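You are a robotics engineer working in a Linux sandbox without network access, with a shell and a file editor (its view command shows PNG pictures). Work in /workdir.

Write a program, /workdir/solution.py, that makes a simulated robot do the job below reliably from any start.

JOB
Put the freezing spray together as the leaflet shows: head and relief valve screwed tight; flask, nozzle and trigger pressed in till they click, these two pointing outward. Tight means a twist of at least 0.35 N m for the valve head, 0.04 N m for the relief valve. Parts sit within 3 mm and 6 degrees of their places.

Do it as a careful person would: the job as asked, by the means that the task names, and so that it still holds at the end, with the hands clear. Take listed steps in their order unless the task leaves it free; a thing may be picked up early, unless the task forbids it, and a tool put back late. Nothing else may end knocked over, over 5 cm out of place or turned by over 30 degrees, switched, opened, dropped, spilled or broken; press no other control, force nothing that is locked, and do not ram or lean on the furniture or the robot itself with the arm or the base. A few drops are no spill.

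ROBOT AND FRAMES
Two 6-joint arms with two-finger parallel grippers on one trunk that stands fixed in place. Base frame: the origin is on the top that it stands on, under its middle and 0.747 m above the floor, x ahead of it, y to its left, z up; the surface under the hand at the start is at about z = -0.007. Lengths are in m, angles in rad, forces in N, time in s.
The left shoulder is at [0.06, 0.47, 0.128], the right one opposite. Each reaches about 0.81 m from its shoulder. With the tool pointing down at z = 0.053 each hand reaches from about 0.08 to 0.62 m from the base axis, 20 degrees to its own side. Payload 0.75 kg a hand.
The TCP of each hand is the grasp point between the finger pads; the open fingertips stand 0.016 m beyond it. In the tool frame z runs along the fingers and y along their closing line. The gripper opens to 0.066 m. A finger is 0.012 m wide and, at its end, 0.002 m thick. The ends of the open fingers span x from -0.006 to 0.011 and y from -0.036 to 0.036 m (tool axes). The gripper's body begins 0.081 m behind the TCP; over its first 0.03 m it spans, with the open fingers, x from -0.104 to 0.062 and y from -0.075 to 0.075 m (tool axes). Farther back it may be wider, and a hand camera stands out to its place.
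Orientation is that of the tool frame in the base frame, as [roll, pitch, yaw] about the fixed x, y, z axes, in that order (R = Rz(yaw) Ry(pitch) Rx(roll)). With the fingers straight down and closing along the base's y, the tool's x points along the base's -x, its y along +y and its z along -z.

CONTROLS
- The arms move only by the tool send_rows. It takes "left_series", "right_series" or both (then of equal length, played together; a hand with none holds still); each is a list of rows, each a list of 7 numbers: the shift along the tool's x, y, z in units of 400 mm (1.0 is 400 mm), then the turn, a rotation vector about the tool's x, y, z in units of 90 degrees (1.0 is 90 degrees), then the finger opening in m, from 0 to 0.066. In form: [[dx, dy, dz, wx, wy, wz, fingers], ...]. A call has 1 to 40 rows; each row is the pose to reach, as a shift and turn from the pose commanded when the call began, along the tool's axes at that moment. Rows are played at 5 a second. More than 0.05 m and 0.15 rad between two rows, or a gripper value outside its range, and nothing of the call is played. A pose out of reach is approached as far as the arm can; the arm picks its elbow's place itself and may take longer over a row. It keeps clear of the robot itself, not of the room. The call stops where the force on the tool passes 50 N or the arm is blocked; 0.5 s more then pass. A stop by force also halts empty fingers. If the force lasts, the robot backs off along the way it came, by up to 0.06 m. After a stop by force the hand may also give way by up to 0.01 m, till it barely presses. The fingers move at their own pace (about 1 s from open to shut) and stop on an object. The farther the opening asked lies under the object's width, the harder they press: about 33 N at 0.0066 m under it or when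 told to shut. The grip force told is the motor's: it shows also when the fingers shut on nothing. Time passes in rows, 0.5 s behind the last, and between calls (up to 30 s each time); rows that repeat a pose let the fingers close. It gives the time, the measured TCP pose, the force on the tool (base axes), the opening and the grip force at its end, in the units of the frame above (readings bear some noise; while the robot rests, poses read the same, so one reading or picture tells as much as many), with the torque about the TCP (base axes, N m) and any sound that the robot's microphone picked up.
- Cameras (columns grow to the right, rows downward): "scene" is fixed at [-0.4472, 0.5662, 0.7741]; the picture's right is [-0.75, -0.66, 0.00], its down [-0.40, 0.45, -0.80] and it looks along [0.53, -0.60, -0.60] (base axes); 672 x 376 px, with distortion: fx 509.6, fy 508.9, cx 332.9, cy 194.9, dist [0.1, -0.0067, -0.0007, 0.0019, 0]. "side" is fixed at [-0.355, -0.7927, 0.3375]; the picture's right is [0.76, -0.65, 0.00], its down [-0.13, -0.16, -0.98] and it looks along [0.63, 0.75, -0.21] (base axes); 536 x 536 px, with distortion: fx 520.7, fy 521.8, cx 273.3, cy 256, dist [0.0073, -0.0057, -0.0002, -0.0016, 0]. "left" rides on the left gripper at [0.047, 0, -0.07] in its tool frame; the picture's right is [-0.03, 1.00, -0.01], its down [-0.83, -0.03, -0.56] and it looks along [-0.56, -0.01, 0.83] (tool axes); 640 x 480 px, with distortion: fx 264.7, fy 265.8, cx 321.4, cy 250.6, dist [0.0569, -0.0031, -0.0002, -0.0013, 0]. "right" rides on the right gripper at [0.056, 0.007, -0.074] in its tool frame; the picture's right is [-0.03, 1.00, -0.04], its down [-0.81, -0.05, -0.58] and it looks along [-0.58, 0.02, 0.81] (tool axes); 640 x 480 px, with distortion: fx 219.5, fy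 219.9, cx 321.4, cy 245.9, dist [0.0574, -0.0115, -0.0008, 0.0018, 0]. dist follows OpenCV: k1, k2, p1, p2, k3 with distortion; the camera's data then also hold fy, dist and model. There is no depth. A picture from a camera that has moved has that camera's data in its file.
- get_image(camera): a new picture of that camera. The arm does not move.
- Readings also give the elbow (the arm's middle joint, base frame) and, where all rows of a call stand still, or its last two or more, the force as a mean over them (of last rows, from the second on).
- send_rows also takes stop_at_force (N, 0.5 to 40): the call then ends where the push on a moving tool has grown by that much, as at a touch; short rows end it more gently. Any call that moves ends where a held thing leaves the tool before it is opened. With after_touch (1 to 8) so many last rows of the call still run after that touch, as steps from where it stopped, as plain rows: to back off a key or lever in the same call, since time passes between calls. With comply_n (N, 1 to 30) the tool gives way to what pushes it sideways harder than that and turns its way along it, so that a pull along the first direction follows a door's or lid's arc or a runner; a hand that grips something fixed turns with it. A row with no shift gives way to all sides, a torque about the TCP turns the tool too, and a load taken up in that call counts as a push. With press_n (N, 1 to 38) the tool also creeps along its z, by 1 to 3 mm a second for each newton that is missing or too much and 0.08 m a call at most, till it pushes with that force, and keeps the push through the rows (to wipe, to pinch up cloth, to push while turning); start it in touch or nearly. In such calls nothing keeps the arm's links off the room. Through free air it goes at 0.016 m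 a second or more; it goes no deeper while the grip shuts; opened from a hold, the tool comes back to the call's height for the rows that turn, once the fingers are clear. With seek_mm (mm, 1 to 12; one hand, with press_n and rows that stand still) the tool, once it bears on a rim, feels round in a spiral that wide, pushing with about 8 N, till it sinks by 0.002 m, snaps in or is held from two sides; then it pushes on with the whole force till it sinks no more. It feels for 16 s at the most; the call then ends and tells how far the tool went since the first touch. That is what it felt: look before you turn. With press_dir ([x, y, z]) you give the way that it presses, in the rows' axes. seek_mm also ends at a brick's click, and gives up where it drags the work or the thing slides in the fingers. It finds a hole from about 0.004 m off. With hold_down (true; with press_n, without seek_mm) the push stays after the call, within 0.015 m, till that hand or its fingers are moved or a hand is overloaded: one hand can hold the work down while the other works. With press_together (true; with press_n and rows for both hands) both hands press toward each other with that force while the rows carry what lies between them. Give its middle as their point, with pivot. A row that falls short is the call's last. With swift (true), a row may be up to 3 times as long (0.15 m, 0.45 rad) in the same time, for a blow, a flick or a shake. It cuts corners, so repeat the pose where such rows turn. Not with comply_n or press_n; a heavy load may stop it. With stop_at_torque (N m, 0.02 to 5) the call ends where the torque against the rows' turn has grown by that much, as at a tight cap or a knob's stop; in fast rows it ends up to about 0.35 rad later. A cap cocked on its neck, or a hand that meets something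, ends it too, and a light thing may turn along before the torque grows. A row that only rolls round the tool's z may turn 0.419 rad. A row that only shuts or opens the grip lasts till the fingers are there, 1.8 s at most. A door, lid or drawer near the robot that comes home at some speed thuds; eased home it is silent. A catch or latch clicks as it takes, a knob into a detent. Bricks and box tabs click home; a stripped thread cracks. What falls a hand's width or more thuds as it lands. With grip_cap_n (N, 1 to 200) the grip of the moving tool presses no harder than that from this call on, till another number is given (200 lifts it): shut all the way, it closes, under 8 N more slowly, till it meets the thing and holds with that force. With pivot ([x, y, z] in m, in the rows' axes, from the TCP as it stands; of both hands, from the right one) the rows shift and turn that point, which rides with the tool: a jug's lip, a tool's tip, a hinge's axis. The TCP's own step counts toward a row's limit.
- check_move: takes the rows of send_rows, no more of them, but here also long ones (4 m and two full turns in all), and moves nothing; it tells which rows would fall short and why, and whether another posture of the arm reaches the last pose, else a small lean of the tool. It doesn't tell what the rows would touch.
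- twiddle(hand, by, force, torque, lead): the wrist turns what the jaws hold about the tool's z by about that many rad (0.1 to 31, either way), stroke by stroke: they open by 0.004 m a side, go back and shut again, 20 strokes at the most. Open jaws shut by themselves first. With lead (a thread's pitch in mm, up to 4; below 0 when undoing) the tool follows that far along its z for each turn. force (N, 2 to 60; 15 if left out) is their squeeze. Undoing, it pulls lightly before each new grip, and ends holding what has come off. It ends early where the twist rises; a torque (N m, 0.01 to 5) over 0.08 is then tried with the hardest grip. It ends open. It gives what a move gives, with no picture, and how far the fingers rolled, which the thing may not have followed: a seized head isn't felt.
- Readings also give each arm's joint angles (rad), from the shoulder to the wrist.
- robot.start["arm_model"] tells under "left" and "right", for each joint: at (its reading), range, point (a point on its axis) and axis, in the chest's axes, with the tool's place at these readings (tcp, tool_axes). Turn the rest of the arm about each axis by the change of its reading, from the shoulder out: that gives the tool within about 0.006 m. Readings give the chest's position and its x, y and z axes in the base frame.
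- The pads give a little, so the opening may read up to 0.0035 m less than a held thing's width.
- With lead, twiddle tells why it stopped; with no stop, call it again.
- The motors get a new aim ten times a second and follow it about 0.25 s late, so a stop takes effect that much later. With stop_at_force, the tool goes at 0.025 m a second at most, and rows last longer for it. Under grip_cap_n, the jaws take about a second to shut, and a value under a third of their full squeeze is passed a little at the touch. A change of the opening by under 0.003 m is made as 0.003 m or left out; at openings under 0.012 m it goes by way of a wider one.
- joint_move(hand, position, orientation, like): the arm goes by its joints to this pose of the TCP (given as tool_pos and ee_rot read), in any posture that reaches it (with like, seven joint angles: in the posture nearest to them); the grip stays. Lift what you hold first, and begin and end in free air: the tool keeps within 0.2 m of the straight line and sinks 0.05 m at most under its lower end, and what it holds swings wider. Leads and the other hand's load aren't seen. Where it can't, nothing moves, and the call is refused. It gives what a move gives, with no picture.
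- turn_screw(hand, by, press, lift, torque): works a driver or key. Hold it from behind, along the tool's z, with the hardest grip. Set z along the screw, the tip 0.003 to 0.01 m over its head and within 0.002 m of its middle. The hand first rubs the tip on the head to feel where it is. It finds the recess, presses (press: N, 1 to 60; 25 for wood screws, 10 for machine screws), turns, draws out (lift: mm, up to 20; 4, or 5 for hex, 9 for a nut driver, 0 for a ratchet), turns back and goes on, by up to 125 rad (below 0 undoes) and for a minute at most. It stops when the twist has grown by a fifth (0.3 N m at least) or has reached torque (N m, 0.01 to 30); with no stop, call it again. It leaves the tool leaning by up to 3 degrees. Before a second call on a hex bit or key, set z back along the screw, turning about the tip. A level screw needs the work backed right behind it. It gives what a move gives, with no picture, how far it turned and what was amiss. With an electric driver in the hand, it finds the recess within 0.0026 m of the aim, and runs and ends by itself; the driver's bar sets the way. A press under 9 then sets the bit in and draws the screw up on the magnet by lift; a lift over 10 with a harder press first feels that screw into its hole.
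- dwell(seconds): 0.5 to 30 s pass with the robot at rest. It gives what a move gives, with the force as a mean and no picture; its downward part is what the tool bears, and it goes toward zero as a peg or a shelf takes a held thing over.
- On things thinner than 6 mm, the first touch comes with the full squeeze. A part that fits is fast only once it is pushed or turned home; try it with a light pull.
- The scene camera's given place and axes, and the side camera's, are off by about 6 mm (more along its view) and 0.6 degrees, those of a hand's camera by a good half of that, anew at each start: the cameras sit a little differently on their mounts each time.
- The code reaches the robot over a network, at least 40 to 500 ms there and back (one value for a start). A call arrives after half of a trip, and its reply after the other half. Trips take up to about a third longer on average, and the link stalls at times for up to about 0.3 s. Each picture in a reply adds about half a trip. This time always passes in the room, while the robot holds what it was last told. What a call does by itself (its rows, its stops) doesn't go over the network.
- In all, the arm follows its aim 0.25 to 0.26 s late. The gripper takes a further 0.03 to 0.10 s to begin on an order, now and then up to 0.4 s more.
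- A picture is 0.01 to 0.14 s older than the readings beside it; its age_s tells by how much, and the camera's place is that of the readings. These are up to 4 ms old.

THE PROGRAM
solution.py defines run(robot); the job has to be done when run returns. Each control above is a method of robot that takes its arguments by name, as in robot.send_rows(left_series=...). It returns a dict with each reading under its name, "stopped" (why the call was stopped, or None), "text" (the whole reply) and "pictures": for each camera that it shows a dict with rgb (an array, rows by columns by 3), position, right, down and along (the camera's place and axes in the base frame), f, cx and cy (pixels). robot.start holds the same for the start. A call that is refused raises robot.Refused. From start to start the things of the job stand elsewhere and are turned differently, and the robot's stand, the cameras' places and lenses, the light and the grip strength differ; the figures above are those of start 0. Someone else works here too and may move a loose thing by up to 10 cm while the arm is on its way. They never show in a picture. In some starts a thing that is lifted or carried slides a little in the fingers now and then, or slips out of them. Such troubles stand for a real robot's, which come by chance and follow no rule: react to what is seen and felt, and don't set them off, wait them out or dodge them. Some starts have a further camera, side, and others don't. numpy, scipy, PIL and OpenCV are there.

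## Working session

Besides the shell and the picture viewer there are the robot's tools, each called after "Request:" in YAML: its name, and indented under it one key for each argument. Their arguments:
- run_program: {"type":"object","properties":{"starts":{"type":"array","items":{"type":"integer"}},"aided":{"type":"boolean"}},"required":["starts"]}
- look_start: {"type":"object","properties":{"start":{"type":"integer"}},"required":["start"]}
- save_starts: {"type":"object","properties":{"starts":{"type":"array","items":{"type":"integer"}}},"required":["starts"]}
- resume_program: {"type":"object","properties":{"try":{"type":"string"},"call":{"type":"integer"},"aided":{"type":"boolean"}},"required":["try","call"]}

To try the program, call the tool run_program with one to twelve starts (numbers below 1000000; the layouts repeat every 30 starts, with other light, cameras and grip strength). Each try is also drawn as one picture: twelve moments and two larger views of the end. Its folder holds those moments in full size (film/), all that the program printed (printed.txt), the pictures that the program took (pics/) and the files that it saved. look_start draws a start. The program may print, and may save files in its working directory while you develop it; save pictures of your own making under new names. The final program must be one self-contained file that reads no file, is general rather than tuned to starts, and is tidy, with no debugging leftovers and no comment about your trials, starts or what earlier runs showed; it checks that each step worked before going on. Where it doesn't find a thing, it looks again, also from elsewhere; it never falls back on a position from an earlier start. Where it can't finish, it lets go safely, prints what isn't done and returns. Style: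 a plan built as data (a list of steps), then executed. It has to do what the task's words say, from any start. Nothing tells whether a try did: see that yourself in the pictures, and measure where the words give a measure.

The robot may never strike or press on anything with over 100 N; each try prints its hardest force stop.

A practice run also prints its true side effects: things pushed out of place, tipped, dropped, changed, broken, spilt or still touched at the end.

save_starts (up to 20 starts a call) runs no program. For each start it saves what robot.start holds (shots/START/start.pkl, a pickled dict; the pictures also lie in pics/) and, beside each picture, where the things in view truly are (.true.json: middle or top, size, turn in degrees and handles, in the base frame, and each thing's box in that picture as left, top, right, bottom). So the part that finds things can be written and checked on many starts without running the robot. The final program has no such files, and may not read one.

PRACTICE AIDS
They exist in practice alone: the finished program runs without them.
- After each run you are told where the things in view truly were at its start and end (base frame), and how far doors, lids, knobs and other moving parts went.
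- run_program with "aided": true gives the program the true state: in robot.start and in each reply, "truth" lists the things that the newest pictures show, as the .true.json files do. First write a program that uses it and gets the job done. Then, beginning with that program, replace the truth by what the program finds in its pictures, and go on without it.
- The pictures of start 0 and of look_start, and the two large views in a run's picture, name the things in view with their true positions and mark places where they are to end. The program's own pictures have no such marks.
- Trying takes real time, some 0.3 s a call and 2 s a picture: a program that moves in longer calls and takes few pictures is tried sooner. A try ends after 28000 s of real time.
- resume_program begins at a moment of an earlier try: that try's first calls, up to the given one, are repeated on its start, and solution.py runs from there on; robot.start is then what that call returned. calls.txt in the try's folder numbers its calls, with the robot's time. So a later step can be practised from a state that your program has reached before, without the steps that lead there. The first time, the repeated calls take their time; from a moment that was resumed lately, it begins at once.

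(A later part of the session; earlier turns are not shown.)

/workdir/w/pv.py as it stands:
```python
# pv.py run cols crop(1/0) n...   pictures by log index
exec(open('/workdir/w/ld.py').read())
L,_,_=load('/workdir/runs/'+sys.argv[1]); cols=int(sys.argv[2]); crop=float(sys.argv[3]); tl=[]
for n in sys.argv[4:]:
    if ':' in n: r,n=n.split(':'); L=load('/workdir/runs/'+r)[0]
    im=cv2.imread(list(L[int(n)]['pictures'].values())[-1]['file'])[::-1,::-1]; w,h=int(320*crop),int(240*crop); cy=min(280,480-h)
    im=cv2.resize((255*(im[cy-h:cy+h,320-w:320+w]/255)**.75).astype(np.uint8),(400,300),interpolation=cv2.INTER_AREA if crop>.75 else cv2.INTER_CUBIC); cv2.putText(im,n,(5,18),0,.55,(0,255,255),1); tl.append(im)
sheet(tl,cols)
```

Request:
run_program:
  starts: [252,280,283,284,285,287,288,291,292,296]

```text
start 252: the program ran to its end; ended at 1388 s after 900 calls; force stops 0; side effects: none; picture: runs/095_start252/film.png
truly, at the start (base frame, m): spray foot middle [0.199, 0.099, 0.012], turned -107.0 degrees; insulating sleeve middle [0.277, 0.368, 0.035], turned -81.0 degrees; seal ring middle [0.098, -0.08, 0.016]; dip tube middle [0.174, -0.074, 0.061], turned -160.0 degrees; spray flask middle [0.27, 0.254, 0.06], turned -131.0 degrees; valve head middle [0.102, 0.333, 0.023], turned -82.0 degrees; relief valve middle [0.128, -0.153, 0.022], turned -55.0 degrees; spray nozzle middle [0.165, -0.221, 0.046], turned -64.0 degrees; spray trigger middle [0.225, -0.179, 0.041], turned 116.0 degrees; leaflet middle [0.438, 0.077, 0.127], turned -87.0 degrees; spray parts stand middle [0.16, -0.134, 0.049], turned -64.0 degrees
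truly, at the end (base frame, m): spray foot middle [0.118, 0.03, 0.012], turned 32.0 degrees; insulating sleeve middle [0.119, 0.031, 0.06], turned -143.0 degrees; seal ring middle [0.118, 0.029, 0.109]; dip tube middle [0.119, 0.031, 0.091], turned -82.0 degrees; spray flask middle [0.118, 0.03, 0.068], turned -54.0 degrees; valve head middle [0.118, 0.03, 0.135], turned -169.0 degrees; relief valve middle [0.118, 0.03, 0.162], turned -162.0 degrees; spray nozzle middle [0.075, 0.023, 0.166], turned -172.0 degrees; spray trigger middle [0.149, 0.036, 0.135], turned -169.0 degrees; spray parts stand middle [0.16, -0.135, 0.049], turned -64.0 degrees; drying beads tub middle [0.484, -0.576, 0.032], turned -106.0 degrees; leaflet middle [0.438, 0.077, 0.127], turned -87.0 degrees
The spray is put together.
901 calls, 4404 s, cpu 169 s

start 280: the program ran to its end; ended at 947 s after 644 calls; force stops 0; side effects: none; picture: runs/095_start280/film.png
truly, at the start (base frame, m): spray foot middle [0.17, 0.026, 0.004], turned -89.0 degrees; insulating sleeve middle [0.305, 0.168, 0.027], turned -97.0 degrees; seal ring middle [0.101, -0.137, 0.008]; dip tube middle [0.11, -0.214, 0.054], turned 162.0 degrees; spray flask middle [0.235, 0.22, 0.053], turned -97.0 degrees; valve head middle [0.118, 0.214, 0.015], turned -84.0 degrees; relief valve middle [0.028, -0.165, 0.014], turned 66.0 degrees; spray nozzle middle [-0.038, -0.212, 0.038], turned -151.0 degrees; spray trigger middle [0.008, -0.27, 0.034], turned 29.0 degrees; leaflet middle [0.468, -0.021, 0.133], turned -109.0 degrees; drying beads tub middle [0.475, -0.551, 0.027], turned -94.0 degrees; spray parts stand middle [0.049, -0.203, 0.042], turned -151.0 degrees
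truly, at the end (base frame, m): spray foot middle [0.121, -0.013, 0.004], turned -164.0 degrees; insulating sleeve middle [0.121, -0.013, 0.053], turned -16.0 degrees; seal ring middle [0.123, -0.013, 0.103]; dip tube middle [0.121, -0.013, 0.084], turned 47.0 degrees; spray flask middle [0.121, -0.013, 0.061], turned 148.0 degrees; valve head middle [0.121, -0.013, 0.128], turned 10.0 degrees; relief valve middle [0.121, -0.013, 0.156], turned -164.0 degrees; spray nozzle middle [0.165, -0.006, 0.16], turned 10.0 degrees; spray trigger middle [0.09, -0.019, 0.128], turned 10.0 degrees; spray parts stand middle [0.049, -0.206, 0.042], turned -151.0 degrees; drying beads tub middle [0.475, -0.551, 0.027], turned -94.0 degrees
The spray is put together.
645 calls, 2378 s, cpu 139 s

start 283: the program ran to its end; ended at 1013 s after 717 calls; force stops 0; side effects: none; picture: runs/095_start283/film.png
truly, at the start (base frame, m): spray foot middle [0.183, 0.085, 0.01], turned -84.0 degrees; insulating sleeve middle [0.104, 0.341, 0.034], turned -92.0 degrees; seal ring middle [0.183, -0.14, 0.015]; dip tube middle [0.23, -0.192, 0.06], turned -83.0 degrees; spray flask middle [0.21, 0.269, 0.059], turned -88.0 degrees; valve head middle [0.045, 0.274, 0.021], turned -45.0 degrees; relief valve middle [0.159, -0.197, 0.02], turned -85.0 degrees; spray nozzle middle [0.105, -0.283, 0.045], turned -46.0 degrees; spray trigger middle [0.172, -0.293, 0.04], turned 60.0 degrees; leaflet middle [0.411, 0.169, 0.13], turned -85.0 degrees; drying beads tub middle [0.55, -0.467, 0.043], turned -58.0 degrees; spray parts stand middle [0.173, -0.215, 0.048], turned -120.0 degrees
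truly, at the end (base frame, m): spray foot middle [0.123, -0.013, 0.01], turned 156.0 degrees; insulating sleeve middle [0.123, -0.012, 0.059], turned -149.0 degrees; seal ring middle [0.122, -0.013, 0.109]; dip tube middle [0.122, -0.012, 0.09], turned 115.0 degrees; spray flask middle [0.123, -0.013, 0.067], turned 112.0 degrees; valve head middle [0.123, -0.013, 0.134], turned -175.0 degrees; relief valve middle [0.123, -0.013, 0.162], turned -36.0 degrees; spray nozzle middle [0.079, -0.015, 0.166], turned -177.0 degrees; spray trigger middle [0.154, -0.011, 0.134], turned -177.0 degrees; spray parts stand middle [0.171, -0.219, 0.048], turned -121.0 degrees; leaflet middle [0.411, 0.169, 0.13], turned -85.0 degrees; drying beads tub middle [0.55, -0.467, 0.043], turned -58.0 degrees
The spray is put together.
718 calls, 3103 s, cpu 147 s

start 284: the program ran to its end; ended at 1387 s after 811 calls; force stops 0; side effects: none; picture: runs/095_start284/film.png
truly, at the start (base frame, m): spray foot middle [0.101, 0.153, 0.005], turned -109.0 degrees; insulating sleeve middle [0.288, 0.359, 0.029], turned -80.0 degrees; seal ring middle [0.234, -0.069, 0.009]; dip tube middle [0.286, -0.117, 0.055], turned 166.0 degrees; spray flask middle [0.296, 0.251, 0.054], turned -125.0 degrees; valve head middle [0.077, 0.33, 0.016], turned -84.0 degrees; relief valve middle [0.219, -0.115, 0.015], turned 151.0 degrees; spray nozzle middle [0.169, -0.21, 0.039], turned -112.0 degrees; spray trigger middle [0.242, -0.226, 0.035], turned 68.0 degrees; spray parts stand middle [0.231, -0.147, 0.043], turned -112.0 degrees; leaflet middle [0.481, 0.108, 0.135], turned -78.0 degrees
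truly, at the end (base frame, m): spray foot middle [0.151, 0.015, 0.005], turned -13.0 degrees; insulating sleeve middle [0.151, 0.016, 0.054], turned -128.0 degrees; seal ring middle [0.149, 0.015, 0.104]; dip tube middle [0.152, 0.015, 0.085], turned -99.0 degrees; spray flask middle [0.151, 0.015, 0.062], turned -30.0 degrees; valve head middle [0.151, 0.015, 0.13], turned -165.0 degrees; relief valve middle [0.151, 0.015, 0.158], turned -5.0 degrees; spray nozzle middle [0.108, 0.005, 0.162], turned -168.0 degrees; spray trigger middle [0.182, 0.023, 0.13], turned -164.0 degrees; spray parts stand middle [0.231, -0.148, 0.043], turned -112.0 degrees; leaflet middle [0.481, 0.108, 0.135], turned -78.0 degrees; drying beads tub middle [0.56, -0.439, 0.04], turned -51.0 degrees
Setback (press the trigger on, pointing outward): the trigger caught on its way in
The spray is put together.
812 calls, 3772 s, cpu 139 s

start 285: the program ran to its end; ended at 1230 s after 874 calls; force stops 0; side effects: none; picture: runs/095_start285/film.png
truly, at the start (base frame, m): spray foot middle [0.185, 0.06, 0.006], turned -97.0 degrees; insulating sleeve middle [0.037, 0.271, 0.029], turned -115.0 degrees; seal ring middle [0.108, -0.092, 0.01]; dip tube middle [0.164, -0.133, 0.056], turned 5.0 degrees; spray flask middle [0.174, 0.251, 0.055], turned -69.0 degrees; valve head middle [0.014, 0.128, 0.017], turned -106.0 degrees; relief valve middle [0.084, -0.166, 0.016], turned -122.0 degrees; spray nozzle middle [0.058, -0.237, 0.04], turned -106.0 degrees; spray trigger middle [0.132, -0.245, 0.036], turned 74.0 degrees; leaflet middle [0.493, 0.003, 0.134], turned -85.0 degrees; spray parts stand middle [0.114, -0.169, 0.043], turned -106.0 degrees
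truly, at the end (base frame, m): spray foot middle [0.183, 0.007, 0.006], turned -110.0 degrees; insulating sleeve middle [0.184, 0.008, 0.055], turned -55.0 degrees; seal ring middle [0.183, 0.009, 0.105]; dip tube middle [0.183, 0.007, 0.086], turned -25.0 degrees; spray flask middle [0.183, 0.007, 0.062], turned -106.0 degrees; valve head middle [0.183, 0.007, 0.13], turned -155.0 degrees; relief valve middle [0.183, 0.007, 0.157], turned 14.0 degrees; spray nozzle middle [0.142, -0.013, 0.16], turned -153.0 degrees; spray trigger middle [0.211, 0.021, 0.13], turned -155.0 degrees; spray parts stand middle [0.113, -0.17, 0.043], turned -106.0 degrees
Setback (screw the relief valve on tight): stopped in row 3 (right hand): the held thing left the tool; the commanded pose is now the measured one
Setback (press the nozzle on, pointing outward): the nozzle has not gone home
Setback (clear the hands and check the spray): not seen in place: nozzle
Setback (clear the hands and check the spray): not seen in place: nozzle
Setback (clear the hands and check the spray): not seen in place: nozzle
Setback (clear the hands and check the spray): not seen in place: nozzle
Setback (clear the hands and check the spray): not seen in place: nozzle
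Setback (clear the hands and check the spray): not seen in place: nozzle
Not done: clear the hands and check the spray
875 calls, 4070 s, cpu 153 s

start 287: the program ran to its end; ended at 1636 s after 1207 calls; force stops 0; side effects: none; picture: runs/095_start287/film.png
truly, at the start (base frame, m): spray foot middle [0.164, 0.03, 0.007], turned -88.0 degrees; insulating sleeve middle [0.117, 0.318, 0.031], turned -124.0 degrees; seal ring middle [0.247, -0.117, 0.012]; dip tube middle [0.315, -0.113, 0.057], turned 87.0 degrees; spray flask middle [0.263, 0.197, 0.057], turned -85.0 degrees; valve head middle [0.168, 0.18, 0.018], turned -83.0 degrees; relief valve middle [0.252, -0.185, 0.017], turned -116.0 degrees; spray nozzle middle [0.241, -0.272, 0.042], turned -90.0 degrees; spray trigger middle [0.319, -0.245, 0.037], turned 108.0 degrees; leaflet middle [0.467, 0.094, 0.124], turned -90.0 degrees; spray parts stand middle [0.276, -0.189, 0.046], turned -90.0 degrees
truly, at the end (base frame, m): spray foot middle [0.123, -0.005, 0.007], turned -25.0 degrees; insulating sleeve middle [0.124, -0.004, 0.057], turned -127.0 degrees; seal ring middle [0.123, -0.003, 0.109]; dip tube middle [0.123, -0.006, 0.089], turned 44.0 degrees; spray flask middle [0.123, -0.005, 0.065], turned 167.0 degrees; valve head middle [0.123, -0.005, 0.135], turned -169.0 degrees; relief valve middle [0.123, -0.005, 0.163], turned 94.0 degrees; spray nozzle middle [0.078, -0.014, 0.167], turned -169.0 degrees; spray trigger middle [0.155, 0.0, 0.135], turned -172.0 degrees; spray parts stand middle [0.275, -0.19, 0.046], turned -90.0 degrees; leaflet middle [0.467, 0.094, 0.124], turned -90.0 degrees
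Setback (press the flask into the foot): the flask caught on its way in
Setback (press the flask into the foot): the flask caught on its way in
caught flask True
Setback (screw the relief valve on tight): the fingers missed the valve
CRASH me.time()-T0>CAP or os.path.exists('/workdir/STOP'): raise RuntimeError('time cap')
                                                              ^^^^^^^^^^^^^^^^^^^^^^^^^^^^^^
RuntimeError: time cap

1208 calls, 5601 s, cpu 176 s

start 288: the program ran to its end; ended at 1192 s after 703 calls; force stops 0; side effects: none; picture: runs/095_start288/film.png
truly, at the start (base frame, m): spray foot middle [0.211, 0.041, 0.01], turned -97.0 degrees; insulating sleeve middle [0.353, 0.317, 0.033], turned -109.0 degrees; seal ring middle [0.045, -0.111, 0.014]; dip tube middle [0.116, -0.131, 0.058], turned 123.0 degrees; spray flask middle [0.27, 0.219, 0.057], turned -103.0 degrees; valve head middle [0.089, 0.261, 0.02], turned -53.0 degrees; relief valve middle [0.043, -0.186, 0.02], turned 168.0 degrees; spray nozzle middle [0.047, -0.258, 0.043], turned -89.0 degrees; spray trigger middle [0.118, -0.245, 0.039], turned 91.0 degrees; leaflet middle [0.48, -0.058, 0.138], turned -110.0 degrees; spray parts stand middle [0.079, -0.179, 0.047], turned -89.0 degrees; drying beads tub middle [0.506, -0.533, 0.033], turned -141.0 degrees
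truly, at the end (base frame, m): spray foot middle [0.126, -0.004, 0.01], turned 78.0 degrees; insulating sleeve middle [0.126, -0.005, 0.057], turned 173.0 degrees; seal ring middle [0.125, -0.004, 0.106]; dip tube middle [0.125, -0.005, 0.088], turned -118.0 degrees; spray flask middle [0.126, -0.004, 0.065], turned 30.0 degrees; valve head middle [0.126, -0.004, 0.131], turned -170.0 degrees; relief valve middle [0.126, -0.004, 0.158], turned -166.0 degrees; spray nozzle middle [0.083, -0.012, 0.163], turned -170.0 degrees; spray trigger middle [0.156, 0.001, 0.131], turned -171.0 degrees; spray parts stand middle [0.079, -0.182, 0.047], turned -89.0 degrees; drying beads tub middle [0.506, -0.533, 0.033], turned -141.0 degrees
Setback (screw the relief valve on tight): stopped in row 3 (right hand): the held thing left the tool; the commanded pose is now the measured one
The spray is put together.
704 calls, 3974 s, cpu 137 s

start 291: the program ran to its end; ended at 1294 s after 810 calls; force stops 0; side effects: none; picture: runs/095_start291/film.png
truly, at the start (base frame, m): spray foot middle [0.172, 0.113, 0.009], turned -103.0 degrees; insulating sleeve middle [0.326, 0.361, 0.032], turned -96.0 degrees; seal ring middle [0.14, -0.077, 0.014]; dip tube middle [0.212, -0.038, 0.056], turned 22.0 degrees; spray flask middle [0.282, 0.213, 0.056], turned -60.0 degrees; valve head middle [0.083, 0.27, 0.02], turned -93.0 degrees; relief valve middle [0.19, -0.119, 0.019], turned -111.0 degrees; spray nozzle middle [0.218, -0.203, 0.042], turned -58.0 degrees; spray trigger middle [0.27, -0.156, 0.038], turned 122.0 degrees; leaflet middle [0.462, 0.003, 0.132], turned -80.0 degrees; spray parts stand middle [0.204, -0.121, 0.045], turned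 -58.0 degrees
truly, at the end (base frame, m): spray foot middle [0.109, 0.009, 0.009], turned -71.0 degrees; insulating sleeve middle [0.109, 0.01, 0.056], turned -17.0 degrees; seal ring middle [0.107, 0.008, 0.103]; dip tube middle [0.109, 0.009, 0.086], turned -17.0 degrees; spray flask middle [0.109, 0.009, 0.063], turned -88.0 degrees; valve head middle [0.109, 0.009, 0.128], turned -174.0 degrees; relief valve middle [0.109, 0.009, 0.154], turned 22.0 degrees; spray nozzle middle [0.067, 0.005, 0.159], turned -174.0 degrees; spray trigger middle [0.139, 0.011, 0.128], turned -179.0 degrees; spray parts stand middle [0.204, -0.124, 0.045], turned -59.0 degrees
Setback (lay the seal ring round the neck): stopped in row 4 (right hand): the held thing left the tool; the commanded pose is now the measured one
Setback (lay the seal ring round the neck): the ring does not show in the fingers
The spray is put together.
811 calls, 3270 s, cpu 157 s

start 292: the program ran to its end; ended at 1198 s after 863 calls; force stops 0; side effects: none; picture: runs/095_start292/film.png
truly, at the start (base frame, m): spray foot middle [0.121, 0.034, 0.006], turned -77.0 degrees; insulating sleeve middle [0.112, 0.265, 0.03], turned -48.0 degrees; seal ring middle [0.233, -0.079, 0.011]; dip tube middle [0.276, -0.138, 0.056], turned 29.0 degrees; spray flask middle [0.252, 0.215, 0.055], turned -101.0 degrees; valve head middle [0.104, 0.138, 0.017], turned -88.0 degrees; relief valve middle [0.198, -0.105, 0.016], turned -129.0 degrees; spray nozzle middle [0.138, -0.208, 0.04], turned -106.0 degrees; spray trigger middle [0.211, -0.238, 0.036], turned 48.0 degrees; leaflet middle [0.444, 0.097, 0.135], turned -82.0 degrees; spray parts stand middle [0.215, -0.153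, 0.044], turned -128.0 degrees; drying beads tub middle [0.586, -0.581, 0.041], turned -45.0 degrees
truly, at the end (base frame, m): spray foot middle [0.122, -0.009, 0.006], turned 165.0 degrees; insulating sleeve middle [0.121, -0.009, 0.055], turned 33.0 degrees; seal ring middle [0.12, -0.009, 0.105]; dip tube middle [0.122, -0.008, 0.086], turned -157.0 degrees; spray flask middle [0.122, -0.009, 0.063], turned 70.0 degrees; valve head middle [0.122, -0.009, 0.131], turned -167.0 degrees; relief valve middle [0.122, -0.009, 0.159], turned 40.0 degrees; spray nozzle middle [0.078, -0.019, 0.163], turned -167.0 degrees; spray trigger middle [0.153, -0.002, 0.131], turned -168.0 degrees; spray parts stand middle [0.213, -0.156, 0.044], turned -128.0 degrees; leaflet middle [0.444, 0.097, 0.135], turned -82.0 degrees
Setback (press the trigger on, pointing outward): the trigger caught on its way in
The spray is put together.
864 calls, 3590 s, cpu 161 s

start 296: the program ran to its end; ended at 1300 s after 722 calls; force stops 0; side effects: none; picture: runs/095_start296/film.png
truly, at the start (base frame, m): spray foot middle [0.223, 0.113, 0.007], turned -77.0 degrees; insulating sleeve middle [0.194, 0.393, 0.03], turned -119.0 degrees; seal ring middle [0.269, -0.007, 0.011]; dip tube middle [0.322, -0.079, 0.055], turned -35.0 degrees; spray flask middle [0.257, 0.214, 0.055], turned -91.0 degrees; valve head middle [0.067, 0.283, 0.018], turned -30.0 degrees; relief valve middle [0.256, -0.061, 0.017], turned 7.0 degrees; spray nozzle middle [0.201, -0.148, 0.041], turned 84.0 degrees; spray trigger middle [0.279, -0.174, 0.036], turned 63.0 degrees; spray parts stand middle [0.267, -0.087, 0.044], turned -111.0 degrees; leaflet middle [0.477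, 0.082, 0.12], turned -92.0 degrees
truly, at the end (base frame, m): spray foot middle [0.127, -0.01, 0.007], turned 73.0 degrees; insulating sleeve middle [0.127, -0.01, 0.055], turned -93.0 degrees; seal ring middle [0.127, -0.011, 0.104]; dip tube middle [0.127, -0.011, 0.086], turned 113.0 degrees; spray flask middle [0.127, -0.01, 0.063], turned 34.0 degrees; valve head middle [0.127, -0.01, 0.13], turned -168.0 degrees; relief valve middle [0.127, -0.01, 0.157], turned -64.0 degrees; spray nozzle middle [0.203, -0.147, 0.041], turned 84.0 degrees; spray trigger middle [0.157, -0.005, 0.13], turned -171.0 degrees; spray parts stand middle [0.269, -0.085, 0.044], turned -111.0 degrees; leaflet middle [0.477, 0.082, 0.12], turned -92.0 degrees
Setback (hang the dip tube into the flask): stopped in row 5 (right hand): the held thing left the tool; the commanded pose is now the measured one
Setback (screw the relief valve on tight): the fingers missed the valve
Setback (press the nozzle on, pointing outward): the right arm does not reach
Setback (press the nozzle on, pointing outward): the right arm does not reach
Setback (press the nozzle on, pointing outward): the right arm does not reach
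Setback (press the nozzle on, pointing outward): the right arm does not reach
Setback (press the nozzle on, pointing outward): the right arm does not reach
Setback (press the nozzle on, pointing outward): the right arm does not reach
Not done: press the nozzle on, pointing outward; check that the valve head is still tight; clear the hands and check the spray
723 calls, 3486 s, cpu 134 s
```

```bash
cd /workdir && export OMP_NUM_THREADS=1 OPENBLAS_NUM_THREADS=1; echo ---296; grep -E "^search nozzle" runs/095_start296/log.txt | cut -c1-100; awk '/^== 16/{f=1} f' runs/095_start296/log.txt | cut -c1-170 | head -30; echo ---285;  awk '/^== 16/{f=1} /^== 17/{f=0} f' runs/095_start285/log.txt | grep -v -E "fit .* (foot|sleeve|flask|valve|ring|tube|stand|trigger|head) " | sed -E 's/ T \[[^]]*\]//' | cut -c1-130 | head -150
```

```text
---296
search nozzle 8 True [ 196.9 -170.9   23.5] 84 None
== 16 mount nozzle call 695 real 3338 k 0.956
## Setback (press the nozzle on, pointing outward): the right arm does not reach
== None recover call 695 real 3338 k 0.956
  696 t1246.1  {left: 3} [119.6 -18.8  61. ] F [-0.3, 1.5, 10.8] T [0.15, 0.04, 0.05] op48.1 g29.0
  697 t1247.9  {right: 4, grip_cap_n: 200} [117.3 -98.3 195.3] F [0.6, -0.9, -2.9] T [0.38, 0.07, 0.04] op66.1 g0.0
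  698 t1250.1  {right: 6} [117.5 -98.9 203.3] F [-0.9, -6.3, -9.3] T [0.43, -0.04, 0.02] op66.1 g0.1
== 16 mount nozzle call 698 real 3361 k 0.956
## Setback (press the nozzle on, pointing outward): the right arm does not reach
== None recover call 698 real 3361 k 0.956
  699 t1251.8  {left: 3} [119.6 -19.1  63.1] F [-1.2, 8.9, 13.8] T [0.49, 0.08, 0.05] op48.1 g28.9
  700 t1253.5  {right: 4, grip_cap_n: 200} [117.7 -99.  203.4] F [1.0, 2.3, 1.0] T [-0.01, 0.09, -0.03] op66.1 g0.1
  701 t1255.7  {right: 6} [117.6 -99.5 212. ] F [-0.4, -9.2, -8.2] T [0.45, 0.07, 0.01] op66.1 g0.1
== 16 mount nozzle call 701 real 3384 k 0.956
## Setback (press the nozzle on, pointing outward): the right arm does not reach
== None recover call 701 real 3384 k 0.956
  702 t1257.4  {left: 3} [119.6 -19.1  63.4] F [-0.9, 5.1, 6.4] T [-0.45, -0.03, 0.03] op48.1 g29.1
  703 t1259.2  {right: 4, grip_cap_n: 200} [117.8 -99.5 212.1] F [-0.3, 0.2, 0.1] T [0.06, 0.08, 0.02] op66.1 g0.1
  704 t1261.3  {right: 6} [ 117.6 -100.5  221.6] F [-0.5, -8.7, -9.7] T [0.47, 0.03, 0.01] op66.1 g0.1
== 16 mount nozzle call 704 real 3400 k 0.956
## Setback (press the nozzle on, pointing outward): the right arm does not reach
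== None recover call 704 real 3400 k 0.956
  705 t1263.1  {left: 3} [119.6 -19.1  63.3] F [0.0, 5.5, 6.3] T [-0.46, -0.07, 0.02] op48.1 g28.9
  706 t1264.9  {right: 4, grip_cap_n: 200} [ 117.8 -100.5  221.6] F [2.3, 5.0, 2.2] T [-0.01, 0.07, -0.03] op66.1 g0.0
  707 t1267.1  {right: 6} [ 117.5 -101.1  231.4] F [-0.7, -10.7, -9.2] T [0.5, 0.03, 0.06] op66.1 g0.0
== 16 mount nozzle call 707 real 3417 k 0.956
## Setback (press the nozzle on, pointing outward): the right arm does not reach
== None recover call 707 real 3417 k 0.956
  708 t1268.9  {left: 3} [119.6 -19.1  63.3] F [-1.3, 6.4, 6.1] T [-0.42, -0.01, 0.01] op48.1 g28.9
  709 t1270.7  {right: 4, grip_cap_n: 200} [ 117.5 -101.1  231.4] F [0.2, -1.5, -2.9] T [0.05, 0.09, -0.02] op66.1 g0.0
  710 t1272.9  {right: 6} [ 117.5 -101.4  240.7] F [-1.9, -13.4, -5.8] T [0.26, -0.15, -0.03] op66.1 g0.1
---285
== 16 mount nozzle call 695 real 3515 k 0.965
  696 t988.9  {right: 10} [  56.9 -208.1  137.5] F [1.7, 13.9, 1.6] op65.7 g0.1
  697 t989.6 joint_mover {} [  56.9 -208.1  137.4] F [-0.1, -1.1, -1.9] op65.7 g0.0
    fit 698r nozzle sup0.94 seen0.92 len382 m0.5 [-0.4 -0.1 -0.1  0.1 -0.  -0.1]
  699 t991.7  {right: 5} [  56.2 -208.2   96.9] F [1.1, -1.0, 5.4] op20.5 g0.0
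    fit 700r nozzle sup0.95 seen0.88 len464 m0.4 [-0.2  0.1 -0.1  0.1  0.  -0. ]
  701 t993.1  {right: 3} [  57.  -208.5   88.9] F [1.2, 0.0, 7.1] op20.5 g0.0
  702 t994.6  {right: 5} [  57.5 -207.7   66.2] F [-0.6, -0.7, 6.8] op20.5 g0.0
    fit 703r nozzle sup0.92 seen0.85 len544 m0.5 [-0.   0.3 -0.2  0.1 -0.   0. ]
  704 t995.8  {right: 2} [  57.2 -206.8   62.9] F [1.1, -4.5, 4.8] op20.5 g0.1
  705 t997.2  {right: 4} [  57.2 -206.9   62.7] F [1.8, 1.6, -0.1] op4.6 g31.0
    fit 706r nozzle sup0.93 seen0.63 len464 m0.8 [-0.1  0.2 -0.5  0.3 -0.6  0.6]
    fit 706r nozzle sup0.94 seen0.63 len463 m0.9 [-0.1  0.2 -0.7  0.5 -0.7  0.6]
    fit 706r nozzle sup0.94 seen0.63 len463 m0.9 [-0.1  0.2 -0.7  0.5 -0.7  0.6]
  707 t999.3  {right: 6} [  56.7 -207.3   85.4] F [1.1, 2.3, -9.9] op4.6 g31.1
    fit 708r nozzle sup0.96 seen0.63 len465 m0.4 [-0.  -0.1  0.2 -0.1  0.  -0. ]
in hand nozzle swing -17 [ 0.4 -0.1  0.5] [1.  0.4] op -0.6
  709 t1002.1  {right: 10} [170.1 -60.9 211.4] F [-5.5, -15.6, -6.9] op4.6 g30.6
    fit 710r nozzle sup0.90 seen0.62 len460 m0.8 [-0.1 -0.1  0.3 -0.2  0.3 -0. ]
  711 t1005.7  {right: 11} [164.4  -4.2 231.4] F [-3.1, -13.0, -7.6] op4.6 g31.5
    fit 712r nozzle sup0.89 seen0.62 len461 m1.3 [-0.2 -0.2  0.3 -0.4  0.5 -0.1]
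  713 t1007.9  {right: 4} [166.1   1.5 204.1] F [1.5, 1.9, 5.4] op4.6 g30.6
    fit 714r nozzle sup0.95 seen0.62 len460 m0.9 [-0.1 -0.1  0.1 -0.1  0.4 -0.2]
  715 t1009.4  {right: 2} [165.3   2.2 201. ] F [-2.7, -8.7, -1.3] op4.6 g31.2
  716 t1010.4  {right: 2} [165.7   2.1 195.5] F [2.4, 7.5, 2.8] op4.6 g31.4
  717 t1011.3  {right: 2} [165.8   2.2 193.3] F [7.3, 22.5, 8.4] op4.6 g31.7
  718 t1012.3  {right: 2} [165.8   2.2 191.8] F [1.3, 5.5, 1.6] op4.6 g31.1
  719 t1013.3  {right: 2} [165.6   2.4 191.8] F [0.9, 2.9, 9.5] op4.6 g31.1
  720 t1014.3  {right: 2} [165.6   2.3 191.8] F [-4.1, -14.0, 2.0] op4.6 g31.2
  721 t1015.2  {right: 2} [165.4   2.3 191.8] F [-4.1, -15.3, 2.6] op4.6 g31.2
sink left 4.9 False
  722 t1016.4  {right: 3} [165.5   2.2 191.8] F [1.5, 6.1, 5.6] op4.6 g30.8
  723 t1017.6  {right: 3} [164.9   1.4 191.6] F [4.9, 18.7, 16.5] op4.6 g31.2
  724 t1018.7  {right: 3} [163.1   0.9 190.4] F [3.1, 15.7, 16.7] op4.6 g30.9
  725 t1019.9  {right: 3} [162.3   0.  189.7] F [-0.1, 3.5, 9.5] op4.6 g31.3
  726 t1021.1  {right: 3} [162.2   0.  189.9] F [4.2, 12.5, 0.7] op4.6 g31.2
  727 t1022.4  {right: 4} [162.2   0.  189.8] F [0.3, 1.6, -0.5] op20.5 g0.0
  728 t1023.8  {right: 4} [162.4   0.3 212.8] F [-5.1, -20.3, -9.4] op20.5 g0.0
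  729 t1025.6  {right: 6} [164.4   0.9 212.7] F [-4.8, -19.5, -7.7] op20.5 g0.1
    fit 730r nozzle sup0.85 seen0.88 len481 m0.8 [-0.1 -0.3  1.6  0.4 -0.2 -1.9]
yaw -1.5 
  731 t1027.9  {right: 4} [164.7   1.1 212.7] F [4.0, 12.1, 6.5] op6.8 g0.0
  732 t1028.9  {right: 2} [165.4   1.4 211.1] F [-0.7, -3.7, 2.9] op6.8 g0.0
  733 t1029.9  {right: 2} [165.1   1.4 208.8] F [-0.9, -6.8, -0.2] op6.8 g0.0
  734 t1030.8  {right: 2} [164.9   1.3 202.4] F [7.4, 24.8, 7.6] op6.8 g0.1
  735 t1031.8  {right: 2} [164.7   1.4 195.7] F [6.6, 24.1, 5.3] op6.8 g0.0
  736 t1032.8  {right: 2} [166.    1.6 190.9] F [7.5, 21.9, 6.4] op6.8 g0.1
  737 t1033.7  {right: 2} [165.3   1.4 189.5] F [6.2, 23.1, 7.3] op6.8 g0.1
  738 t1034.7  {right: 2} [165.3   1.3 189.4] F [5.8, 22.1, 8.7] op6.8 g0.1
  739 t1035.7  {right: 2} [166.8   2.3 188.5] F [0.2, -1.5, 8.2] op6.8 g0.2
  740 t1036.6  {right: 2} [166.8   1.8 188.3] F [6.4, 18.8, 22.5] op6.8 g0.1
sink left 4.4 False
    fit 741r nozzle sup0.89 seen0.71 len498 m1.1 [-0.5  0.   1.4  0.6 -0.3  0.6]
yaw -0.8 
  742 t1038.8  {right: 3} [167.4   1.6 188.5] F [-0.5, 0.0, 3.7] op7.2 g0.5
  743 t1039.9  {right: 3} [167.5   1.7 188.4] F [1.5, 5.0, 8.5] op7.2 g1.1
  744 t1041.1  {right: 3} [167.6   1.6 188.3] F [1.7, 9.7, 13.1] op7.2 g0.8
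  745 t1042.2  {right: 3} [168.    0.2 188.2] F [-1.1, -3.8, 8.5] op7.2 g1.2
  746 t1043.4  {right: 3} [168.3  -0.2 187.9] F [3.9, 18.7, 22.7] op7.2 g1.7
  747 t1044.6  {right: 3} [168.5  -0.7 187.7] F [5.5, 17.5, 25.5] op7.6 g1.7
  748 t1045.7  {right: 3} [168.3  -1.2 188.2] F [-2.4, -6.5, -3.7] op7.2 g0.7
  749 t1047.1  {right: 4} [168.3  -1.5 197. ] F [-3.8, -16.0, -7.9] op6.8 g0.0
  750 t1048.5  {right: 4} [167.9  -2.  214.8] F [-6.2, -20.6, -9.4] op6.8 g0.1
  751 t1051.9  {right: 14} [153.6 -79.4 210.4] F [4.8, 18.3, 5.5] op6.8 g0.0
  752 t1053.2  {right: 4} [153.4 -79.9 210.3] F [-1.1, -5.8, -4.3] op65.7 g0.0
    fit 753r nozzle sup0.39 seen0.88 len311 m2.4 [ 0.5 -0.2 -0.9  0.5 -0.4  0.1]
yaw -0.8 
  754 t1056.9  {right: 10} [198.3 -79.3 214.3] F [-6.9, -15.2, -7.3] op65.7 g0.0
    fit 755r nozzle sup0.89 seen0.89 len298 m4.1 [ 0.7 -0.1 -1.7  0.8 -0.9  0.5]
yaw -0.6 
seen nozzle[0.  0.2 1.4]t2 /  
## Setback (press the nozzle on, pointing outward): the nozzle has not gone home
== None recover call 755 real 3731 k 0.966
  756 t1058.7  {left: 3} [166.8  -1.4  68.7] F [-1.0, 1.4, 5.6] op49.8 g29.6
  757 t1060.0  {right: 4, grip_cap_n: 200} [198.3 -79.3 214.3] F [2.0, 2.4, 0.6] op65.7 g0.1
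  758 t1061.8  {right: 6} [197.9 -80.3 224.6] F [-3.3, -10.7, -7.1] op65.7 g0.0
== 16 mount nozzle call 758 real 3742 k 0.966
  759 t1066.1  {right: 18} [160.6 -23.4 263.1] F [-4.5, -20.0, -10.9] op65.7 g0.0
  760 t1066.9 joint_mover {} [160.8 -22.8 263.3] F [3.1, 12.4, 7.1] op65.7 g0.1
    fit 761r nozzle sup0.80 seen1.00 len408 m2.4 [ 1.2 -3.8  0.5  0.1 -0.1  0.1]
  762 t1069.1  {right: 5} [165.6  -2.5 221.8] F [-0.3, 3.8, 7.0] op20.9 g0.3
    fit 763r nozzle sup0.77 seen0.87 len460 m1.5 [-0.  -0.4  0.9  0.1  0.1 -0.2]
yaw -0.7 
  764 t1070.6  {right: 3} [165.4  -2.4 212. ] F [5.1, 20.7, 4.1] op20.9 g0.1
  765 t1071.5  {right: 2} [166.2  -2.9 212.9] F [1.5, 5.1, -4.0] op20.9 g0.0
  766 t1072.5  {right: 2} [166.1  -3.  212.9] F [1.0, 2.0, -7.6] op20.9 g0.0
  767 t1073.5  {right: 2} [165.1  -2.8 213.8] F [3.1, 17.6, 2.9] op20.9 g0.0
  768 t1074.4  {right: 2} [165.6  -3.  213.8] F [0.7, 5.0, -5.5] op20.9 g0.1
  769 t1076.0  {right: 5} [166.2  -2.9 191.6] F [5.4, 23.4, 5.5] op20.9 g0.1
    fit 770r nozzle sup0.80 seen0.84 len547 m0.8 [-0.3 -0.3 -0.2 -0.   0.2 -0. ]
yaw -0.8 
  771 t1077.3  {right: 2} [166.   -2.8 191.4] F [0.2, 1.8, 5.4] op20.9 g0.1
  772 t1078.3  {right: 2} [165.6  -4.1 190. ] F [-3.4, -13.9, -3.5] op20.9 g0.2
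  773 t1079.2  {right: 2} [165.9  -3.3 189.9] F [-2.1, -10.5, -1.4] op20.9 g0.0
  774 t1080.2  {right: 2} [165.9  -3.3 189.9] F [-1.6, -10.3, -0.1] op20.9 g0.2
  775 t1081.2  {right: 2} [165.7  -3.3 189.9] F [-4.3, -14.2, -4.4] op20.9 g0.0
  776 t1082.2  {right: 2} [165.7  -3.3 189.9] F [-3.5, -13.9, -3.8] op20.9 g0.1
  777 t1083.3  {right: 2} [165.8  -3.3 189.4] F [-5.9, -17.3, -6.6] op20.9 g0.0
  778 t1084.7  {right: 4} [164.6  -2.1 189.5] F [1.0, 7.8, 4.7] op4.6 g30.7
    fit 779r nozzle sup0.85 seen0.65 len476 m2.9 [-1.4  1.   0.6  0.3 -0.1 -3.4]
    fit 779r nozzle sup0.85 seen0.65 len479 m2.7 [-1.7  0.7  0.4 -0.3  0.5 -3.5]
    fit 779r nozzle sup0.85 seen0.65 len479 m2.7 [-1.7  0.7  0.4 -0.3  0.5 -3.5]
  780 t1087.1  {right: 6} [164.1  -2.3 215. ] F [-5.5, -20.3, -8.6] op4.6 g31.1
    fit 781r nozzle sup0.85 seen0.64 len474 m2.0 [ 0.   0.   0.1  0.1 -0.1  0.5]
    fit 781r nozzle sup0.85 seen0.66 len476 m1.7 [ 0.1  0.4  0.3  0.6 -0.5  0.7]
    fit 781r nozzle sup0.85 seen0.66 len476 m1.7 [ 0.1  0.4  0.3  0.6 -0.5  0.7]
in hand nozzle swing -65 [ 0.5 -0.4  0.1] [ 0.7 -0.3] op -0.6
  782 t1088.9  {right: 4} [164.   -3.5 228.4] F [-5.5, -20.6, -9.3] op4.6 g31.2
  783 t1091.3  {right: 9} [176.8 -60.6 207.8] F [6.0, 20.3, 5.5] op4.6 g30.8
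    fit 784r nozzle sup0.84 seen0.66 len476 m1.2 [ 0.   0.2  0.1  0.2 -0.2  0.3]
  785 t1094.6  {right: 10} [163.9  -4.1 229.3] F [-4.9, -21.0, -10.3] op4.6 g31.0
    fit 786r nozzle sup0.69 seen0.64 len477 m3.8 [-0.  -0.1  0.1  0.1  0.4  0.9]
    fit 786r nozzle sup0.87 seen0.63 len468 m3.5 [ 0.1  0.5  0.2  0.8 -0.4  1.6]
    fit 786r nozzle sup0.87 seen0.63 len468 m3.5 [ 0.1  0.5  0.2  0.8 -0.4  1.6]
  787 t1096.9  {right: 4} [165.3   1.6 206. ] F [-1.1, 1.8, 6.6] op4.6 g31.8
    fit 788r nozzle sup0.86 seen0.63 len465 m1.6 [ 0.1  0.2  0.1  0.3 -0.3  0.4]
    fit 788r nozzle sup0.88 seen0.63 len468 m1.7 [ 0.6  0.5  0.6  0.8 -1.5  0.6]
    fit 788r nozzle sup0.88 seen0.63 len468 m1.7 [ 0.6  0.5  0.6  0.8 -1.5  0.6]
  789 t1099.0  {right: 3} [165.8   2.7 201.2] F [-6.8, -21.3, -8.8] op4.6 g31.2
  790 t1100.0  {right: 2} [166.    2.6 200.9] F [-3.7, -13.9, -2.8] op4.6 g31.1
  791 t1101.0  {right: 2} [166.    2.6 200.9] F [-5.0, -12.9, -3.3] op4.6 g31.0
  792 t1101.9  {right: 2} [166.2   1.5 198.2] F [-6.2, -21.6, -7.9] op4.6 g31.0
  793 t1102.9  {right: 2} [165.2   2.3 199.2] F [-0.7, 1.4, -5.2] op4.6 g31.0
  794 t1103.9  {right: 2} [166.5   2.7 199.6] F [-3.9, -10.7, -6.6] op4.6 g31.4
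  795 t1104.8  {right: 2} [166.4   2.7 199.3] F [4.7, 14.2, 6.3] op4.6 g31.0
  796 t1105.8  {right: 2} [165.7   2.2 193.4] F [4.3, 20.0, 3.5] op4.6 g31.3
  797 t1106.8  {right: 2} [165.4   2.  193.1] F [4.2, 22.5, 10.7] op4.6 g31.2
  798 t1107.7  {right: 2} [165.4   2.1 191. ] F [-4.8, -15.9, -0.9] op4.6 g31.4
  799 t1108.7  {right: 2} [165.1   2.5 190.8] F [2.6, 15.7, 19.8] op4.6 g30.9
  800 t1109.7  {right: 2} [165.2   2.2 190.7] F [-3.0, -8.6, 2.4] op4.6 g31.7
  801 t1110.6  {right: 2} [165.2   2.3 190.7] F [0.0, 2.8, 13.0] op4.6 g31.3
sink left 4.6 False
  802 t1111.8  {right: 3} [164.8   2.  190.4] F [5.1, 20.2, 14.9] op4.6 g30.5
  803 t1113.0  {right: 3} [164.7   1.8 190.3] F [5.0, 20.2, 17.4] op4.6 g30.9
  804 t1114.1  {right: 3} [164.7   1.7 190.3] F [-0.7, 1.0, 8.0] op4.6 g31.3
  805 t1115.3  {right: 3} [164.3   1.6 189.6] F [4.3, 16.7, 20.3] op4.6 g31.1
  806 t1116.5  {right: 3} [164.2   1.2 188.8] F [0.6, 3.8, 15.3] op4.6 g30.8
  807 t1117.6  {right: 3} [164.    1.1 188.3] F [3.6, 16.0, 26.3] op4.6 g31.3
  808 t1118.8  {right: 3} [163.9   0.6 187.8] F [4.0, 16.6, 28.9] op4.6 g31.1
  809 t1120.0  {right: 3} [163.8   0.5 184.6] F [3.3, 11.9, 25.7] op4.6 g31.1 heard: snap
  810 t1121.1  {right: 3} [164.   -0.  185.1] F [4.5, 19.0, 2.2] op4.6 g31.2
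  811 t1122.5  {right: 4} [164.   -0.2 184.9] F [1.2, 8.2, 2.9] op20.5 g0.0
  812 t1124.1  {right: 5} [163.9  -1.9 213.6] F [-6.2, -20.9, -8.6] op20.5 g0.0
  813 t1126.7  {right: 10} [153.3 -79.3 210. ] F [4.0, 17.8, 4.7] op20.5 g0.1
  814 t1128.0  {right: 4} [153.4 -79.8 210.3] F [-1.8, -9.0, -7.7] op66.1 g0.1
    fit 815r nozzle sup0.83 seen0.91 len307 m2.4 [-0.4 -0.1 -0.4  0.2 -0.5  6.5]
yaw 6.7 
seen nozzle[ 0.2 -0.  -0.3]t0 /  
```

```bash
cd /workdir && export OMP_NUM_THREADS=1 OPENBLAS_NUM_THREADS=1 && awk '/^== 17/{f=1} f' runs/095_start285/log.txt | grep -E "fit .* (nozzle|head) |^seen|^yaw|^==|^turn" | cut -c1-150 | head -24; for d in runs/095*; do echo -n "${d: -3} "; grep "^seen head.*valve" $d/log.txt | tail -1 | tr -d '\n'; echo -n " | trig yaw:"; awk '/^== 15/{f=1} /^== 16/{f=0} f&&/^yaw/{printf " %s",$2}' $d/log.txt; echo -n " noz:";  awk '/^== 16/{f=1} f&&/^yaw/{printf " %s",$2}' $d/log.txt | cut -c1-70 | tr -d '\n'; echo -n " | ring"; awk '/^offset/{printf " %s",$2}' $d/log.txt; echo; done; grep "^== " runs/095_start287/log.txt | awk '{printf "%s:%s ",$2,$(NF-2)}'; python w/pv.py 095_start285 3 0.5 755 815 $(grep "fit .* nozzle" runs/095_start285/log.txt | tail -1 | awk '{print $2+0}')
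```

```text
== 17 snug call 815 real 3914 k 0.966
    fit 818r head sup0.85 seen0.57 len400 m1.0 [-0.2 -0.4 -0.5  0.1 -0.2  0.1]
    fit 818r nozzle sup0.44 seen0.70 len448 m3.7 [-0.2  0.2  0.1  0.1 -0.5 -2.8]
yaw 6.7 
    fit 825r head sup0.87 seen0.55 len439 m1.2 [ 0.3 -0.1 -0.6  0.1 -0.1  0.1]
    fit 825r nozzle sup0.44 seen0.67 len530 m2.2 [ 0.  -0.3 -0.2 -0.1 -0.5 -1. ]
yaw 6.8 
    fit 827r head sup0.75 seen0.51 len531 m0.9 [ 0.2  0.2 -1.   0.1  0.1 -1.5]
    fit 827r nozzle sup0.50 seen0.63 len719 m7.0 [-0.1 -0.4 -0.2  1.1 -1.  -4.5]
yaw 7.1 
turn head 0: -3 hold 5  
turn head 2: 40 hold 6  
turn head 2: 64 hold 4  
== 18 finish call 839 real 3995 k 0.966
    fit 858r head sup0.86 seen0.56 len256 m1.1 [-0.3 -0.4  0.7 -0.3  0.  -0.1]
    fit 858r nozzle sup0.82 seen0.90 len301 m1.1 [-0.3 -0.2  0.2  0.1 -0.3  0. ]
yaw 7.2 
seen head[ 0.2  0.5 -0.7]t0 /  valve[ 0.1 -0.   0.1]t0 /  trigger[ 0.1 -0.1 -0.5]t1 /  nozzle[ 0.2 -0.  -0.3]t0 /  
== None recover call 859 real 4036 k 0.966
== 18 finish call 859 real 4036 k 0.966
    fit 861r head sup0.86 seen0.55 len257 m1.0 [-0.2 -0.3  0.3 -0.3  0.  -0. ]
    fit 861r nozzle sup0.81 seen0.90 len300 m1.2 [-0.3  0.2  0.   0.  -0.2 -0.4]
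yaw 7.1 
seen head[ 0.2  0.5 -0.7]t1 /  valve[0.1 0.  0.1]t0 /  trigger[ 0.1 -0.2 -0.5]t1 /  nozzle[ 0.3 -0.1 -0.3]t1 /  
252 seen head[ 0.5  0.4 -0.6]t0 /  valve[-0.1  0.   0.2]t0 /  trigger[-0.1 -0.1 -0.5]t0 /  nozzle[0.  0.2 0.6]t1 /   | trig yaw: 1.2 noz: -0.1 -2.7 -2.9 -2.9 -2.9 | ring 2.83 1.86 2.10 1.89 2.22 3.45 0.99
280 seen head[ 0.2  0.3 -0.1]t0 /  valve[0.1 0.  0.3]t0 /  trigger[-0.2 -0.   0.1]t0 /  nozzle[ 0.2 -0.1  0.1]t0 /   | trig yaw: -0.1 noz: 0.6 0.4 0.4 0.4 0.4 | ring 1.06
283 seen head[-0.2  0.6 -1.2]t0 /  valve[-0.  -0.1  0. ]t0 /  trigger[ 0.1 -0.2 -0.3]t0 /  nozzle[0.1 0.1 0.5]t1 /   | trig yaw: -0.1 noz: -4.1 -4.2 -3.2 -2.6 -1.5 -2.0 -2.0 -2.0 -1.9 -1.9 | ring 2.39 1.72 0.41
284 seen head[ 0.4 -0.1 -0.5]t0 /  valve[-0.1  0.1  0.1]t0 /  trigger[ 0.1 -0.  -0.3]t0 /  nozzle[-0.   0.2  0.7]t1 /   | trig yaw: 0.9 noz: -0.2 -0.3 -1.2 -1.8 -2.0 -2.1 -2.1 | ring 0.43
285 seen head[ 0.1  0.7 -0.9]t1 /  valve[0.1 0.1 0. ]t0 /  trigger[ 0.  -0.2 -0.5]t1 /  nozzle[ 0.4 -0.2 -0.4]t1 /   | trig yaw: 0.9 noz: -1.5 -0.8 -0.8 -0.6 -0.7 -0.8 6.7 6.7 6.8 7.1 7.2 7.1 7.1 7.1 7.1 7.1 | ring 2.16 1.67 0.99
287  | trig yaw: -1.1 noz: 4.6 0.9 0.7 0.5 | ring 1.71 1.90 2.19 1.92 1.33
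288 seen head[ 0.8  0.  -1.1]t0 /  valve[-0.1 -0.2  0.1]t0 /  trigger[-0.1 -0.2 -0.4]t0 /  nozzle[ 0.  -0.1  0.6]t0 /   | trig yaw: 0.5 noz: -0.5 -0.5 -0.4 -0.3 -0.3 | ring 2.55 1.67 1.29
291 seen head[ 0.   0.1 -0.4]t0 /  valve[-0.  -0.1  0.3]t0 /  trigger[-0.  -0.1 -0.3]t0 /  nozzle[-0.   0.   0.8]t0 /   | trig yaw: -0.4 noz: 0.4 0.5 0.4 -0.2 -0.2 | ring 1.96 1.00
292 seen head[ 0.1  0.  -0.1]t0 /  valve[0.1 0.  0.3]t0 /  trigger[-0.   0.3 -0.4]t0 /  nozzle[ 0.  -0.4  0.3]t0 /   | trig yaw: 0.8 noz: -0.2 -0.1 -0.1 -2.0 -1.9 | ring 3.04 1.07
296  | trig yaw: -0.5 noz: | ring 1.81 0.06
0:1 1:273 2:325 None:465 2:469 None:557 2:561 3:677 4:756 5:809 6:809 7:873 8:928 9:995 10:1059 11:1082 12:1684 13:3502 None:4383 13:4420 14:4555 15:5019 16:5356 17:5504 18:5565 
```

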